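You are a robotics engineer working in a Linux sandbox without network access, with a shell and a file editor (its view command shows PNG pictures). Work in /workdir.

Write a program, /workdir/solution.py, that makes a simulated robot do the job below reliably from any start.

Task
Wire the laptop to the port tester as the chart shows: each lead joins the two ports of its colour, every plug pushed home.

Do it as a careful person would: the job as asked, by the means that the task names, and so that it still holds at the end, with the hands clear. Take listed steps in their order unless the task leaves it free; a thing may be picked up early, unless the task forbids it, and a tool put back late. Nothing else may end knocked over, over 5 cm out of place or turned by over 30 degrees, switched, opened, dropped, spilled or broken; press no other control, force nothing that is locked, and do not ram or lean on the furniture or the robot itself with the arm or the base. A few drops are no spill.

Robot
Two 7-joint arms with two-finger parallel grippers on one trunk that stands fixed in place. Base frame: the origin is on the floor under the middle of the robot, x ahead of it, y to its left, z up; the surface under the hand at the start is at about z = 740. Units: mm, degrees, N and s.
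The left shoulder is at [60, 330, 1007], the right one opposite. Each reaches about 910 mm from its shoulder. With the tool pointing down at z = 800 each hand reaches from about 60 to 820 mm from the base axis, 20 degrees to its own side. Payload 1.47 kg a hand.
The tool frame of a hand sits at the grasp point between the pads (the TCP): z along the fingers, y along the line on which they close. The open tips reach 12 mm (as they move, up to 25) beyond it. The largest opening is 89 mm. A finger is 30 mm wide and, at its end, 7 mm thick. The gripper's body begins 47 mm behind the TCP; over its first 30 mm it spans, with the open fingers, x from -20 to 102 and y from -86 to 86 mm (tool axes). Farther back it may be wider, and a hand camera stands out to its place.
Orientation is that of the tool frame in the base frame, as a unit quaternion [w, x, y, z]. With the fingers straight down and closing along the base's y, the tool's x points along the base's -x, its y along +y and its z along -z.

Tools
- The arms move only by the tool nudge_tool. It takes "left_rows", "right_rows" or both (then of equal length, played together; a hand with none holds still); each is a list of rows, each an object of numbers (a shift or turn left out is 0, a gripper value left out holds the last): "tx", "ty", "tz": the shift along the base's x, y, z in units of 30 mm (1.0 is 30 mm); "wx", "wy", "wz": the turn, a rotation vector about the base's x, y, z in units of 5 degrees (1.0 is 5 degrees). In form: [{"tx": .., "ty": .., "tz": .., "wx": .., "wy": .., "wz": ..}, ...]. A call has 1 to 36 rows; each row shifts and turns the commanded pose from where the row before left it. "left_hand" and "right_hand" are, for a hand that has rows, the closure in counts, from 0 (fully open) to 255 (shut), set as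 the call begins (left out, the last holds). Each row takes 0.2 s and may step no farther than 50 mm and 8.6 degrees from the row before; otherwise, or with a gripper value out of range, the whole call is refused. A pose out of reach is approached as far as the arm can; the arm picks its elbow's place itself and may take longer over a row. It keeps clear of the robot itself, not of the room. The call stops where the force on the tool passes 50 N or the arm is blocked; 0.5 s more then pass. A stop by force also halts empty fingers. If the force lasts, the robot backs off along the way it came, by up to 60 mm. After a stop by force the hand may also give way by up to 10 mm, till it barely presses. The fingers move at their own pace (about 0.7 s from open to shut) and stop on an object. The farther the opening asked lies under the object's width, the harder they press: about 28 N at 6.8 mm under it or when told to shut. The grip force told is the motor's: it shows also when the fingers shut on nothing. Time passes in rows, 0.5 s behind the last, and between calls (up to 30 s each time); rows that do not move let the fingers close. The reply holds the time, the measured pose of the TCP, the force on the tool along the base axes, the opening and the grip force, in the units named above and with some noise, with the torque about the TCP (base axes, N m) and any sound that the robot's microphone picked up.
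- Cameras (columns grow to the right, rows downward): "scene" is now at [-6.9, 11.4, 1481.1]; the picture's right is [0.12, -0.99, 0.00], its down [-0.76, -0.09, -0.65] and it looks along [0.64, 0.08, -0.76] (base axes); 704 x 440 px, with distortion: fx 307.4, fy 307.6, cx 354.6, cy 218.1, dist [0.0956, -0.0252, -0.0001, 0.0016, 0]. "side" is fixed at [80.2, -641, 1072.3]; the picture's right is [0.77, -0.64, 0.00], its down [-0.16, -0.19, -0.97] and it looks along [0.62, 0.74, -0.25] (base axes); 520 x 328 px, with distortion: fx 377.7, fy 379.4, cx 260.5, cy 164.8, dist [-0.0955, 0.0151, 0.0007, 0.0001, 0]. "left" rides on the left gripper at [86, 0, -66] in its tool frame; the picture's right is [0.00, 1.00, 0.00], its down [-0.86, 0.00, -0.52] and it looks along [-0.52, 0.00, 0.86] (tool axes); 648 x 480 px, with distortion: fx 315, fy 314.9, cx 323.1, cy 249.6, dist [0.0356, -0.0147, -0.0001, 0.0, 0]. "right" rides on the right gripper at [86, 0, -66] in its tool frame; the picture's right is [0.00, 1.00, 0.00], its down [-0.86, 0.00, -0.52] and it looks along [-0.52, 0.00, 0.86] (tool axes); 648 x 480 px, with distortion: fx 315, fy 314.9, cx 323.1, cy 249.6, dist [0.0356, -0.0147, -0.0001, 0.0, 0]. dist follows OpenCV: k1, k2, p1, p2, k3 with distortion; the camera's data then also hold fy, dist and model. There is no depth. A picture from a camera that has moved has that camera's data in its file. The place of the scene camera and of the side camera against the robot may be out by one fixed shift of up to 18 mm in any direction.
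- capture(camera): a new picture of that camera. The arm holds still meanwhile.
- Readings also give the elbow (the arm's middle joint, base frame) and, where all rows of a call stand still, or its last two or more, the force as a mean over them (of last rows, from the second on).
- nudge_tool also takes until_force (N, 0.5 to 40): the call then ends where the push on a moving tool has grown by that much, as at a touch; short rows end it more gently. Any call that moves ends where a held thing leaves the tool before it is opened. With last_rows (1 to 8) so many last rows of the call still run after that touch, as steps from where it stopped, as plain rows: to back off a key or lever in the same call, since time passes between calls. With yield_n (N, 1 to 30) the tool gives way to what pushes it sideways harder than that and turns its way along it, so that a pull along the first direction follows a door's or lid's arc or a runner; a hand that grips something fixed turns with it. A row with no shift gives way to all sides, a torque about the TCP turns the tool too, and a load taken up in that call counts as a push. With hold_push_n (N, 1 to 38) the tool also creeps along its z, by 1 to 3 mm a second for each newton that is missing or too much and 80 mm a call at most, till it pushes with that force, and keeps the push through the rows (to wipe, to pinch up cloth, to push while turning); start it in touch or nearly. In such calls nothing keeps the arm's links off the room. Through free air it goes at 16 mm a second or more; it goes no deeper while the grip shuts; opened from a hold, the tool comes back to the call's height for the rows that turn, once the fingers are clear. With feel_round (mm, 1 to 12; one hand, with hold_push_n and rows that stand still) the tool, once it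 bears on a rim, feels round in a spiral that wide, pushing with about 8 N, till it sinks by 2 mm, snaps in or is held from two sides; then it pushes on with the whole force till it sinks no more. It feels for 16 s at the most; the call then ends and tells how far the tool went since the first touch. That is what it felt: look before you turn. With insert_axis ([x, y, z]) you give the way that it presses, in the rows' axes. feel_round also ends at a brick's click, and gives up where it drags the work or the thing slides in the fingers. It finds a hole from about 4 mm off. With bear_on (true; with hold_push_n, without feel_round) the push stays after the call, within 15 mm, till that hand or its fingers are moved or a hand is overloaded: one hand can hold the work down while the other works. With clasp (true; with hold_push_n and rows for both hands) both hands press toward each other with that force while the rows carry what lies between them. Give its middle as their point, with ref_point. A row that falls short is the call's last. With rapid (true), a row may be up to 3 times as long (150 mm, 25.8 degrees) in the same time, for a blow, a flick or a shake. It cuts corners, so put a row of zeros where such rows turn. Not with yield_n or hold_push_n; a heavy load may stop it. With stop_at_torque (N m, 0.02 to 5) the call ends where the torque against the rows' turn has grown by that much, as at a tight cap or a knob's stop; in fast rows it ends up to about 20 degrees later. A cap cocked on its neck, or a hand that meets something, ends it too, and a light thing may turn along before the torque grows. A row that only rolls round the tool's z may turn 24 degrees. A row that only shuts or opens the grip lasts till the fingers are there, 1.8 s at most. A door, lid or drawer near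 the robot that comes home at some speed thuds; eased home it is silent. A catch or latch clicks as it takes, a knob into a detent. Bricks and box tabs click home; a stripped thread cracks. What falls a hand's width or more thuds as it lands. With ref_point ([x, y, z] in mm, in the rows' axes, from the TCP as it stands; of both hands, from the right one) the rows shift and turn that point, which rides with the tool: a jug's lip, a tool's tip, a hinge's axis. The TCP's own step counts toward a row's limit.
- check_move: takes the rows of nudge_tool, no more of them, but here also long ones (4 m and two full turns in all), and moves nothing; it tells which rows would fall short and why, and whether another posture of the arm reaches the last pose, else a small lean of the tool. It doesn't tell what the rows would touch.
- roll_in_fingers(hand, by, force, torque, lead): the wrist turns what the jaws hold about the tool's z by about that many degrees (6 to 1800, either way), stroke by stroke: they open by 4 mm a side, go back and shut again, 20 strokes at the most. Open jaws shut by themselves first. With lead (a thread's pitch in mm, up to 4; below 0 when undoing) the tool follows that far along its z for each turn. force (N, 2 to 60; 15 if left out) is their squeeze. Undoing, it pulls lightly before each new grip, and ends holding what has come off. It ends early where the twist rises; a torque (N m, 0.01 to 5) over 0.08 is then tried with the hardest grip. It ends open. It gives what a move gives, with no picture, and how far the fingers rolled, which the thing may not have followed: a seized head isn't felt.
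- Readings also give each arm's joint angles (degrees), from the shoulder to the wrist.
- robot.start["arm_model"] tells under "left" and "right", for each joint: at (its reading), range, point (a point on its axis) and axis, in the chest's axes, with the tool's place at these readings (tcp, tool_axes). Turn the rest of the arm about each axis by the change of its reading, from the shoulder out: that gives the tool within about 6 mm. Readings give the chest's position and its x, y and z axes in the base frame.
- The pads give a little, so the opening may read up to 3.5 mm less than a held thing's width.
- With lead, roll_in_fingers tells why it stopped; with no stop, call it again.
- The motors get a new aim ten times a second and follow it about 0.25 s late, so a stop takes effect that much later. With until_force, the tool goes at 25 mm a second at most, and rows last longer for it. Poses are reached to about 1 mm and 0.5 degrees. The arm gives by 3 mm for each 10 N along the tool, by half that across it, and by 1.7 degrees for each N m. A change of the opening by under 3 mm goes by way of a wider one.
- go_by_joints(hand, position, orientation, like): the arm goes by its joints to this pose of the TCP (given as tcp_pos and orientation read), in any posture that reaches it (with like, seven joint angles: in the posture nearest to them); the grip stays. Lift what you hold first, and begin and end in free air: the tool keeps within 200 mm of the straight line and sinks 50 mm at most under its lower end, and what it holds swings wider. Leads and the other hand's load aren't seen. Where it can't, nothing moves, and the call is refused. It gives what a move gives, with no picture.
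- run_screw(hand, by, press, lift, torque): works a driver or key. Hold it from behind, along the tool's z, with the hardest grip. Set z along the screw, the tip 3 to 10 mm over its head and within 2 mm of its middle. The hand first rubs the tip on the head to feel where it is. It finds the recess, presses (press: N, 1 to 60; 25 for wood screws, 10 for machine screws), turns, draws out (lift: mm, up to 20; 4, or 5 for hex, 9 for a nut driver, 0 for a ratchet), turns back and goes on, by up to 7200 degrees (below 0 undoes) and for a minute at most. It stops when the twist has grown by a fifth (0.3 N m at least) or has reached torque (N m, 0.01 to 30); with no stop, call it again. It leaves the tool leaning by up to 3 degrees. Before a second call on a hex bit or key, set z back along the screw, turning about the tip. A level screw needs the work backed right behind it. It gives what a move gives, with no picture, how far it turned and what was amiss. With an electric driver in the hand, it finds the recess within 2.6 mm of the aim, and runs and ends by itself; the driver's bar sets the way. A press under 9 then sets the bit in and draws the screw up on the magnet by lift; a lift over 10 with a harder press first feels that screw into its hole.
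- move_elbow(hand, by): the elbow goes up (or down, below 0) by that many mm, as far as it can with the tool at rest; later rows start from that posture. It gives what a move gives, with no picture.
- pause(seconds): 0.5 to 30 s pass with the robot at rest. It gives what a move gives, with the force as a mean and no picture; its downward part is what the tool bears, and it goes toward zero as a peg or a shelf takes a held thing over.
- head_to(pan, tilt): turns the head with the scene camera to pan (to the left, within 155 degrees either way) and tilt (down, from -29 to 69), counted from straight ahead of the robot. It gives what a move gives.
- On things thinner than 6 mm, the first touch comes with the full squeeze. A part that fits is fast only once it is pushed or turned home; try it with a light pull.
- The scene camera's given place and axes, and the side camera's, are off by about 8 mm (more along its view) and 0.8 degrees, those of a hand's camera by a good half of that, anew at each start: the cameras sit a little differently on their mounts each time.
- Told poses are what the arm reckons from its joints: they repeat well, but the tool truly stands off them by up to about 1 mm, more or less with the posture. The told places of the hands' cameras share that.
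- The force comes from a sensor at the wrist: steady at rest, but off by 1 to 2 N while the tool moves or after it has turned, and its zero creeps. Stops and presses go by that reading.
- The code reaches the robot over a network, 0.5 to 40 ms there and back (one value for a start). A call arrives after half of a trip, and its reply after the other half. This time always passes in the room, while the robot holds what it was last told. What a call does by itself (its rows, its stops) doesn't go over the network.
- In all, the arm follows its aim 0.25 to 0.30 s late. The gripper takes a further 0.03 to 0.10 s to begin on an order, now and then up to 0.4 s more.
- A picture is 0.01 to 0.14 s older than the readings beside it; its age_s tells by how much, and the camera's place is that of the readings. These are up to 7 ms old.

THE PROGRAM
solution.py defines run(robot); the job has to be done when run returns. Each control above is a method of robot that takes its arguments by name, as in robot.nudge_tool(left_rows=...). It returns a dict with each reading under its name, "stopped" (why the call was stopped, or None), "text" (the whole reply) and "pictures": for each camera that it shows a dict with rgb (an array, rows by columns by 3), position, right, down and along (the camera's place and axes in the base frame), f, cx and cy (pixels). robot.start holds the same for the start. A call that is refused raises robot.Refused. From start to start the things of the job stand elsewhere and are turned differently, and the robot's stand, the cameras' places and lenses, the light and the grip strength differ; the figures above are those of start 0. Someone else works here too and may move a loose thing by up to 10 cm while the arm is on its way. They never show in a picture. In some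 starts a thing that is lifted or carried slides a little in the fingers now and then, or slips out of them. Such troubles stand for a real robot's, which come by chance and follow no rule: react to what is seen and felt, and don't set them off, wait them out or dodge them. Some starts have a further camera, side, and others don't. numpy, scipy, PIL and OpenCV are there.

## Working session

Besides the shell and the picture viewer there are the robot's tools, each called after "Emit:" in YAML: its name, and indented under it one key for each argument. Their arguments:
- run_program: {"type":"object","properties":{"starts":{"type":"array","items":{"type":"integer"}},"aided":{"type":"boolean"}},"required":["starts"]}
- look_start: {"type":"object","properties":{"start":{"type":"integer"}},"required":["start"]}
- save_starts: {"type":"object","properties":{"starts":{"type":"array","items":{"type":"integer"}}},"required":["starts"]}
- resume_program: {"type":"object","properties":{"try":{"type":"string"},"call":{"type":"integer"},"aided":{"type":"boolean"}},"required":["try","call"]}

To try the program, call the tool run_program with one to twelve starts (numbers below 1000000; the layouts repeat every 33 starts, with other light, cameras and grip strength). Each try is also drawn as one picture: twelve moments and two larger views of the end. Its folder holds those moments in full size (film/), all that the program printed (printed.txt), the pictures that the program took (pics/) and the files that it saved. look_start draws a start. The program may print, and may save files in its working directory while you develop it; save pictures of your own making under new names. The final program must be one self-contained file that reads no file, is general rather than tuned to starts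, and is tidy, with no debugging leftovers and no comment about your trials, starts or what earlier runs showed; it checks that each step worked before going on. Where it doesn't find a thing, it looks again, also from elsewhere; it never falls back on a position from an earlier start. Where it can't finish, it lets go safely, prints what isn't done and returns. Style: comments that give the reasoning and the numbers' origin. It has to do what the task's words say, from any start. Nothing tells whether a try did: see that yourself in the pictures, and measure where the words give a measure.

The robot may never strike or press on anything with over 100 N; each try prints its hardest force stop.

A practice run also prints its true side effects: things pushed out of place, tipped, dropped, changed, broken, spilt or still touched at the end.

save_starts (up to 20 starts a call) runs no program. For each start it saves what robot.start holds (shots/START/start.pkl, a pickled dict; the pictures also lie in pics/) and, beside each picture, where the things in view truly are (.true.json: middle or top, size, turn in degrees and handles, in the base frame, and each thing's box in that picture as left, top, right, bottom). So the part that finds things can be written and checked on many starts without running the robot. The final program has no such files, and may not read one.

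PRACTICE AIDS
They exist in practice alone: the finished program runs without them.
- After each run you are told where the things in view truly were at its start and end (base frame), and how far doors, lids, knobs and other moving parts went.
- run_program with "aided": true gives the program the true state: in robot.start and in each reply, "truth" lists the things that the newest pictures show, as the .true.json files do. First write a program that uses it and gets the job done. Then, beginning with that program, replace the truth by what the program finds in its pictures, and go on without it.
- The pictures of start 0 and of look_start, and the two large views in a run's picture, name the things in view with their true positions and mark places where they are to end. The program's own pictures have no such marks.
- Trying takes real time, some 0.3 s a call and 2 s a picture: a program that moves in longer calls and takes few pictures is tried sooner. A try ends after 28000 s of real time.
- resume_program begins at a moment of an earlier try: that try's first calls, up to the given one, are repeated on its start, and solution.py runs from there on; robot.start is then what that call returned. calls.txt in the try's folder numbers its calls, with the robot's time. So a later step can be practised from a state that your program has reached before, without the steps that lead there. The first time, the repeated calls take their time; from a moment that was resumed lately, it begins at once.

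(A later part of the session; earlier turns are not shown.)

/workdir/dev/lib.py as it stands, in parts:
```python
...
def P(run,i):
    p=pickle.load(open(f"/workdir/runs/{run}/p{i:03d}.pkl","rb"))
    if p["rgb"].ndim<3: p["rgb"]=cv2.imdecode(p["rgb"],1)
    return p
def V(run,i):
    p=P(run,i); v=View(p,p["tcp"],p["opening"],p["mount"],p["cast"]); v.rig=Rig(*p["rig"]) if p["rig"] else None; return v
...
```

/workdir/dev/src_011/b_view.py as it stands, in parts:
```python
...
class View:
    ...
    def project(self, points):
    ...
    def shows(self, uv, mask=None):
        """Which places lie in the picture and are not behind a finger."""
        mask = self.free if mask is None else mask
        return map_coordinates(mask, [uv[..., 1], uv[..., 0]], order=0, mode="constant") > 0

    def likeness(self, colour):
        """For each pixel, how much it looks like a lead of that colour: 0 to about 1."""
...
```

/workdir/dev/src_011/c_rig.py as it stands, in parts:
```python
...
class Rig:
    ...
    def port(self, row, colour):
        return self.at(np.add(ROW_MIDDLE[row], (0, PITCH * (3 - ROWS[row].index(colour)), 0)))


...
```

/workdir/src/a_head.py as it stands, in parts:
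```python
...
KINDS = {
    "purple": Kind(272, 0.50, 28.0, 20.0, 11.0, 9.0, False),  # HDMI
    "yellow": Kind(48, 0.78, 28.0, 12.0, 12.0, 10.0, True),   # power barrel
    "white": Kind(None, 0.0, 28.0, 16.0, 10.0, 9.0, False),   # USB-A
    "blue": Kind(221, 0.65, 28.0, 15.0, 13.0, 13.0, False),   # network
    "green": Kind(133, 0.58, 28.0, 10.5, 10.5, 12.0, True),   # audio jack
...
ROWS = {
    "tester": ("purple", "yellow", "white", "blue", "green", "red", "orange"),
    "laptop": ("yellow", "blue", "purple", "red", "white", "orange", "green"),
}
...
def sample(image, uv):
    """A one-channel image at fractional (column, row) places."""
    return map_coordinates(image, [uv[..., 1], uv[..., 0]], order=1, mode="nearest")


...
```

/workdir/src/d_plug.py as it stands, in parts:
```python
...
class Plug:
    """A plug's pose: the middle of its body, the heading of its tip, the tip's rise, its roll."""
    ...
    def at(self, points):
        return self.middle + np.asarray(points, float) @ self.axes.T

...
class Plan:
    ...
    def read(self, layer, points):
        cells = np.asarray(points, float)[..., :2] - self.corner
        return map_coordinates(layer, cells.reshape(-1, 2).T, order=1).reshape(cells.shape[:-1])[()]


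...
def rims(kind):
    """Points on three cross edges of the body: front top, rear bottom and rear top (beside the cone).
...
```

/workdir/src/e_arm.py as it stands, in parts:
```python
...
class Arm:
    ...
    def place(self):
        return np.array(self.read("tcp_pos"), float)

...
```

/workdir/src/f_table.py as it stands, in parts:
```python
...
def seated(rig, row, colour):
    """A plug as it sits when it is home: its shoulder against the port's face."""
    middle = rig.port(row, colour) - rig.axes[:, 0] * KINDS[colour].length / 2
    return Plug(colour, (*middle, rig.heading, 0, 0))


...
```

View /workdir/view/a.png

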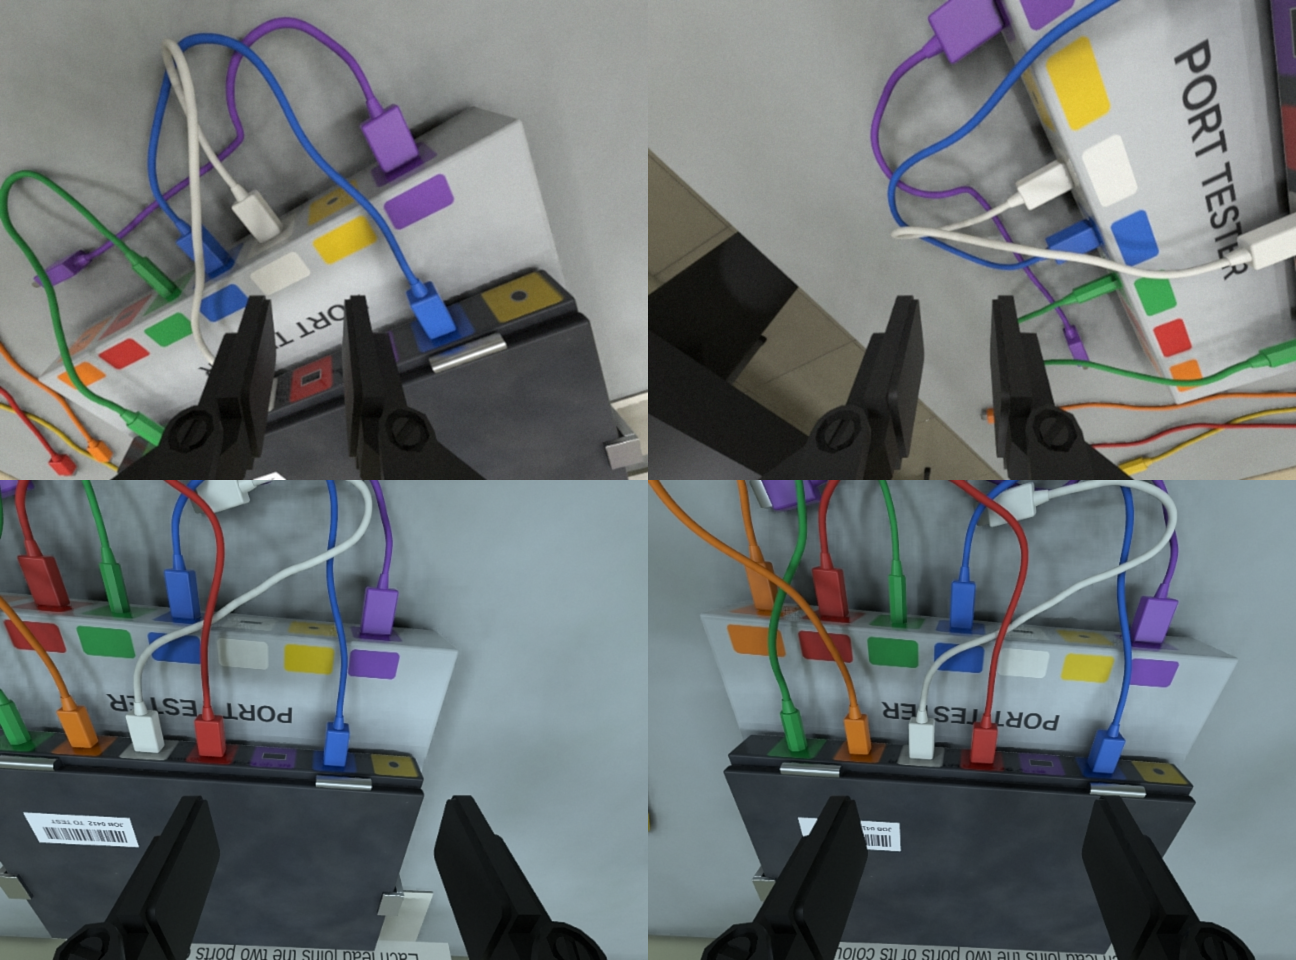

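```bash
cd /workdir && cat > dev/i1.py <<'E'
exec(open('/workdir/dev/lib.py').read())
def seat_check(view, plug):
    kind=plug.kind
    outs=np.arange(-4.0,14.01,0.25)
    image=cv2.GaussianBlur(np.log(view.rgb+12),(0,0),0.6)
    def look(points):
        uv=view.project(plug.at(points)); return np.stack([sample(image[...,c],uv) for c in range(3)],-1)
    rim=rims(kind)[2]
    rim=rim-outs[:,None,None]*(1,0,0)
    step=(look(rim+(0.9,0,0))-look(rim-(0.9,0,0))).mean(-1)
    s=np.median(step,1)
    top=np.array([(x,y,kind.height/2) for x in np.linspace(-12,4,9) for y in np.linspace(-.3,.3,5)*kind.width])
    like=sample(view.likeness(plug.colour),view.project(plug.at(top)))
    return np.mean(like>0.5), outs[s.argmax()], s.max()
for run in sorted(sum([glob.glob('/workdir/runs/'+a) for a in sys.argv[1:]],[])):
    L=open(run+'/log.txt').read().split('# inspect')[0]; run=run.split('/')[-1]
    import re
    n=int(re.findall(r'pic p(\d+)',L)[-1]); vs=[V(run,i) for i in (n-2,n-1,n)]; home=set(map(tuple,P(run,n)['state']['home']))
    print(run,n)
    for row in ROWS:
        o=[]
        for c in KINDS:
            v=min(vs,key=lambda v:abs(v.place[1]-v.rig.port(row,c)[1]))
            a,b,s=seat_check(v,seated(v.rig,row,c))
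            o.append('%s%s %.1f %5.2f %.2f'%(c[0],'+' if (row,c) in home else '-',a,b,s))
        print('  ',' | '.join(o))
E
python dev/i1.py '012_*'
```

```text
012_start12 188
   p+ 1.0 -0.50 0.29 | y+ 0.2 -1.75 0.05 | w+ 1.0  0.50 0.50 | b+ 0.9 -1.00 0.16 | g+ 1.0 -0.75 0.02 | r+ 1.0 -0.50 0.19 | o- 0.0  0.50 0.00
   p+ 1.0 -0.75 0.37 | y- 0.2  9.75 -0.00 | w+ 1.0  0.50 0.32 | b+ 1.0 -0.25 0.41 | g- 0.1 -3.75 0.01 | r+ 1.0  1.25 0.40 | o- 0.1 12.25 -0.01
012_start17 186
   p+ 1.0 -1.00 0.35 | y+ 1.0 -0.50 0.02 | w+ 1.0  0.75 0.30 | b+ 0.7 -0.25 0.31 | g+ 1.0 -1.25 0.02 | r+ 0.9 -1.00 0.26 | o+ 1.0 -0.50 0.16
   p+ 1.0  0.00 0.49 | y- 0.2 -4.00 0.00 | w+ 1.0  0.50 0.39 | b+ 1.0 -0.25 0.50 | g+ 1.0 -0.75 0.30 | r+ 1.0  0.50 0.48 | o+ 1.0 -0.75 0.59
012_start2 183
   p+ 1.0 -0.50 0.35 | y+ 1.0  0.50 0.13 | w+ 1.0  0.00 0.42 | b+ 0.8 -0.75 0.25 | g+ 1.0 -0.25 0.03 | r+ 0.9 -0.50 0.21 | o+ 1.0 -0.50 0.24
   p+ 1.0  0.50 0.44 | y- 0.2  8.75 -0.01 | w+ 1.0  0.25 0.37 | b+ 1.0 -0.25 0.53 | g+ 1.0  0.25 0.23 | r+ 1.0  0.25 0.47 | o+ 1.0 -0.25 0.48
012_start22 107
   p+ 0.6 -1.00 0.24 | y+ 0.6 -0.50 0.11 | w+ 1.0  0.75 0.48 | b+ 0.6  0.00 0.21 | g+ 1.0  0.50 0.03 | r+ 1.0  0.50 0.22 | o+ 1.0  1.00 0.11
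   p+ 1.0 -0.50 0.39 | y+ 1.0 -0.25 0.27 | w+ 1.0  0.00 0.36 | b+ 1.0 -0.50 0.43 | g+ 1.0  1.25 0.18 | r+ 1.0  0.00 0.45 | o+ 1.0  0.50 0.45
012_start24 194
   p+ 1.0 -0.75 0.31 | y- 0.0 11.50 0.03 | w+ 0.2 14.00 0.02 | b+ 1.0 -1.00 0.26 | g+ 1.0 -1.25 0.04 | r+ 1.0 -1.00 0.24 | o+ 1.0 -0.75 0.22
   p- 0.1  3.00 0.75 | y- 0.1 -1.25 -0.00 | w+ 1.0  0.00 0.41 | b+ 1.0  0.00 0.48 | g+ 1.0 -0.25 0.17 | r+ 1.0 -0.25 0.46 | o+ 1.0 -1.00 0.42
012_start3 188
   p+ 1.0 -0.50 0.28 | y- 0.0  2.50 -0.00 | w+ 1.0  0.50 0.45 | b+ 1.0 -0.50 0.21 | g+ 1.0 -0.75 0.06 | r+ 1.0 -0.75 0.21 | o- 0.0 12.00 -0.00
   p+ 1.0 -0.50 0.43 | y- 0.1 10.00 -0.01 | w+ 1.0  0.25 0.34 | b- 0.1  2.50 -0.00 | g- 0.1 10.75 0.00 | r- 0.0  1.75 0.77 | o- 0.1 -4.00 -0.01
012_start5 105
   p+ 1.0 -0.75 0.31 | y+ 0.2 -0.50 0.02 | w+ 1.0  0.50 0.44 | b+ 1.0 -0.50 0.25 | g+ 1.0 14.00 0.01 | r+ 1.0 -1.00 0.24 | o+ 1.0 -0.25 0.09
   p+ 1.0 -0.50 0.42 | y+ 1.0 -0.75 0.22 | w+ 1.0  0.25 0.30 | b+ 1.0  0.25 0.43 | g+ 1.0  0.50 0.20 | r+ 1.0  0.00 0.39 | o+ 1.0  0.25 0.44
012_start9 190
   p+ 1.0 -1.50 0.20 | y+ 1.0  3.25 0.02 | w+ 1.0 -0.25 0.35 | b+ 1.0 -0.75 0.18 | g- 0.0  0.75 0.01 | r+ 0.9 -0.75 0.21 | o+ 1.0 -0.50 0.26
   p+ 1.0  0.25 0.30 | y- 0.1 10.25 0.00 | w+ 1.0  0.50 0.25 | b+ 1.0 -0.50 0.30 | g- 0.1 10.50 -0.00 | r+ 1.0  0.00 0.28 | o+ 1.0  0.00 0.42
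```

```bash
cd /workdir && cat > dev/i1.py <<'E'
exec(open('/workdir/dev/lib.py').read())
def rim_steps(view, kind, points):
    uv = view.project(points)
    slope = np.gradient(cv2.GaussianBlur(np.log(view.rgb + 12), (0, 0), 0.8), axis=0)
    steps = np.stack([(sample(slope[..., channel], uv)*view.shows(uv)).mean(-1) for channel in range(3)], -1)
    if kind.hue is None: return steps.mean(-1), 0*steps.mean(-1)
    tint = np.log(cv2.cvtColor(np.float32([[[kind.hue, kind.sat, 1]]]), cv2.COLOR_HSV2RGB)[0, 0])
    return steps.mean(-1), steps @ ((tint - tint.mean()) / np.linalg.norm(tint - tint.mean()))
def seat_check(views, plug):
    kind=plug.kind
    outs=np.arange(-2.0,14.01,0.25)
    score=0; pres=[]
    top=np.array([(x,y,kind.height/2) for x in np.linspace(-12,2,8) for y in np.linspace(-.35,.35,5)*kind.width])
    for view in views:
        light,more=rim_steps(view,kind,plug.at(rims(kind)-outs[:,None,None,None]*(1,0,0)))
        score=score+np.sqrt(np.maximum(light[:,2],0))+np.sqrt(np.maximum(more[:,1],0))
        uv=view.project(plug.at(top))
        pres.append(np.mean((sample(view.likeness(plug.colour),uv)>0.5)&view.shows(uv)))
    return max(pres), outs[score.argmax()], score[outs<2].max()/score[outs>2.4].max()
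import re
for run in sorted(sum([glob.glob('/workdir/runs/'+a) for a in sys.argv[2:]],[])):
    L=open(run+'/log.txt').read().split('# inspect')[0]; run=run.split('/')[-1]
    n=int(re.findall(r'pic p(\d+)',L)[-1]); vs=[V(run,i) for i in (n-2,n-1,n)]; home=set(map(tuple,P(run,n)['state']['home']))
    print(run,n)
    for row in ROWS:
        o=[]
        for c in KINDS:
            p=seated(vs[1].rig,row,c); p=Plug(c,p.pose+(float(sys.argv[1]),0,0,0,0,0))
            a,b,s=seat_check(vs,p)
            o.append('%s%s %.1f %5.2f %.2f'%(c[0],'+' if (row,c) in home else '-',a,b,s))
        print('  ',' | '.join(o))
E
python dev/i1.py 0 '012_*'; python dev/i1.py 4 '012_start5' 012_start22
```

```text
012_start12 188
   p+ 1.0 -0.50 6.93 | y+ 0.8  0.00 3.80 | w+ 1.0  0.50 3.55 | b+ 1.0 -0.50 2.49 | g+ 1.0 -0.25 4.08 | r+ 1.0 -0.50 9.75 | o- 0.0  1.00 1.03
   p+ 1.0 -0.75 4.78 | y- 0.1 -2.00 1.50 | w+ 1.0  0.50 1.36 | b+ 1.0 -0.50 4.09 | g- 0.0  4.25 0.46 | r+ 1.0  0.75 1.88 | o- 0.0  6.75 0.88
012_start17 186
   p+ 1.0 -0.50 23.17 | y+ 1.0 -0.25 7.16 | w+ 1.0  0.25 2.95 | b+ 1.0 -0.50 4.22 | g+ 1.0 -0.25 2.08 | r+ 1.0  0.00 5.50 | o+ 1.0  0.00 1.30
   p+ 1.0  0.00 3.35 | y- 0.1 -2.00 1.56 | w+ 1.0  0.25 1.48 | b+ 1.0 -0.50 6.58 | g+ 1.0  0.00 3.43 | r+ 1.0 -0.25 3.27 | o+ 1.0 -0.25 5.16
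012_start2 183
   p+ 1.0 -0.25 9.89 | y+ 1.0  0.25 3.90 | w+ 1.0  0.25 5.12 | b+ 1.0 -0.50 5.49 | g+ 1.0 -0.25 1.78 | r+ 1.0 -0.50 6.64 | o+ 1.0 -0.25 1.88
   p+ 1.0  0.50 3.86 | y- 0.1  9.25 0.55 | w+ 1.0  0.50 1.09 | b+ 1.0 -0.25 5.87 | g+ 1.0 -0.75 2.34 | r+ 1.0  0.25 3.65 | o+ 1.0 -0.50 9.37
012_start22 107
   p+ 1.0 -0.25 3.43 | y+ 0.8  0.00 2.09 | w+ 1.0  0.75 2.14 | b+ 0.8  0.25 5.12 | g+ 1.0  0.00 1.71 | r+ 1.0  0.25 5.95 | o+ 1.0  0.75 1.91
   p+ 1.0  0.00 4.53 | y+ 0.9 -0.25 4.03 | w+ 1.0  0.00 1.21 | b+ 1.0 -0.25 5.51 | g+ 1.0 -0.75 2.68 | r+ 1.0  0.00 4.15 | o+ 1.0 -0.25 6.02
012_start24 194
   p+ 1.0 -0.75 17.86 | y- 0.0  9.75 0.27 | w+ 0.3  1.75 1.01 | b+ 1.0 -0.75 9.07 | g+ 1.0 -0.75 3.34 | r+ 1.0 -0.75 10.79 | o+ 1.0 -0.25 3.36
   p- 0.0  2.75 0.66 | y- 0.0  4.75 0.66 | w+ 1.0  0.00 1.75 | b+ 1.0 -0.50 4.03 | g+ 1.0 -0.75 3.22 | r+ 1.0 -0.50 5.78 | o+ 1.0 -1.00 7.12
012_start3 188
   p+ 1.0 -0.25 7.17 | y- 0.0  5.25 0.90 | w+ 1.0  0.50 6.95 | b+ 1.0  0.00 6.52 | g+ 1.0  0.25 2.62 | r+ 1.0 -0.50 13.19 | o- 0.0  3.25 0.73
   p+ 1.0 -0.50 4.25 | y- 0.0  8.75 0.73 | w+ 1.0  0.25 1.04 | b- 0.0  2.75 0.75 | g- 0.0 -0.50 1.45 | r- 0.0  2.00 1.13 | o- 0.0 11.25 0.83
012_start5 105
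   p+ 1.0 -0.75 6.92 | y+ 0.9 -0.75 4.99 | w+ 1.0  0.00 10.97 | b+ 1.0 -0.75 5.97 | g+ 1.0 -0.50 2.38 | r+ 1.0 -0.50 7.85 | o+ 0.9 -0.50 21.44
   p+ 1.0 -1.00 2.57 | y+ 1.0 -1.00 6.91 | w+ 1.0 -0.75 1.03 | b+ 1.0 -0.50 4.22 | g+ 1.0 -2.00 2.45 | r+ 1.0 -0.75 8.06 | o+ 1.0 -0.75 4.89
012_start9 190
   p+ 1.0 -1.00 16.47 | y+ 1.0 -0.25 3.46 | w+ 1.0  0.25 5.90 | b+ 1.0 -0.75 6.35 | g- 0.0  1.25 1.02 | r+ 1.0 -0.50 7.80 | o+ 1.0  0.25 2.66
   p+ 1.0  0.00 3.05 | y- 0.0 -0.75 1.24 | w+ 1.0  0.25 1.46 | b+ 1.0 -0.75 4.28 | g- 0.0 14.00 0.30 | r+ 1.0 -0.50 5.84 | o+ 1.0 -0.50 6.48
012_start22 107
   p+ 1.0  3.75 0.23 | y+ 0.8  4.00 0.37 | w+ 1.0  4.75 0.07 | b+ 0.7  4.25 0.11 | g+ 1.0  4.00 0.32 | r+ 1.0  4.25 0.23 | o+ 1.0 -1.75 1.18
   p+ 1.0  4.00 0.34 | y+ 0.9  3.75 0.69 | w+ 1.0  4.00 0.28 | b+ 1.0  3.75 0.40 | g+ 1.0  3.25 0.85 | r+ 1.0  4.00 0.34 | o+ 1.0  3.75 0.44
012_start5 105
   p+ 1.0  3.25 0.32 | y+ 0.8  3.25 0.69 | w+ 1.0  4.00 0.24 | b+ 1.0  3.25 0.42 | g+ 1.0  3.50 0.57 | r+ 1.0  3.50 0.52 | o+ 0.9  3.50 0.90
   p+ 1.0  3.00 0.70 | y+ 1.0  3.00 0.89 | w+ 1.0  3.25 0.63 | b+ 1.0  3.50 0.54 | g+ 1.0  1.75 1.09 | r+ 1.0  3.25 0.66 | o+ 1.0  3.25 0.79
```

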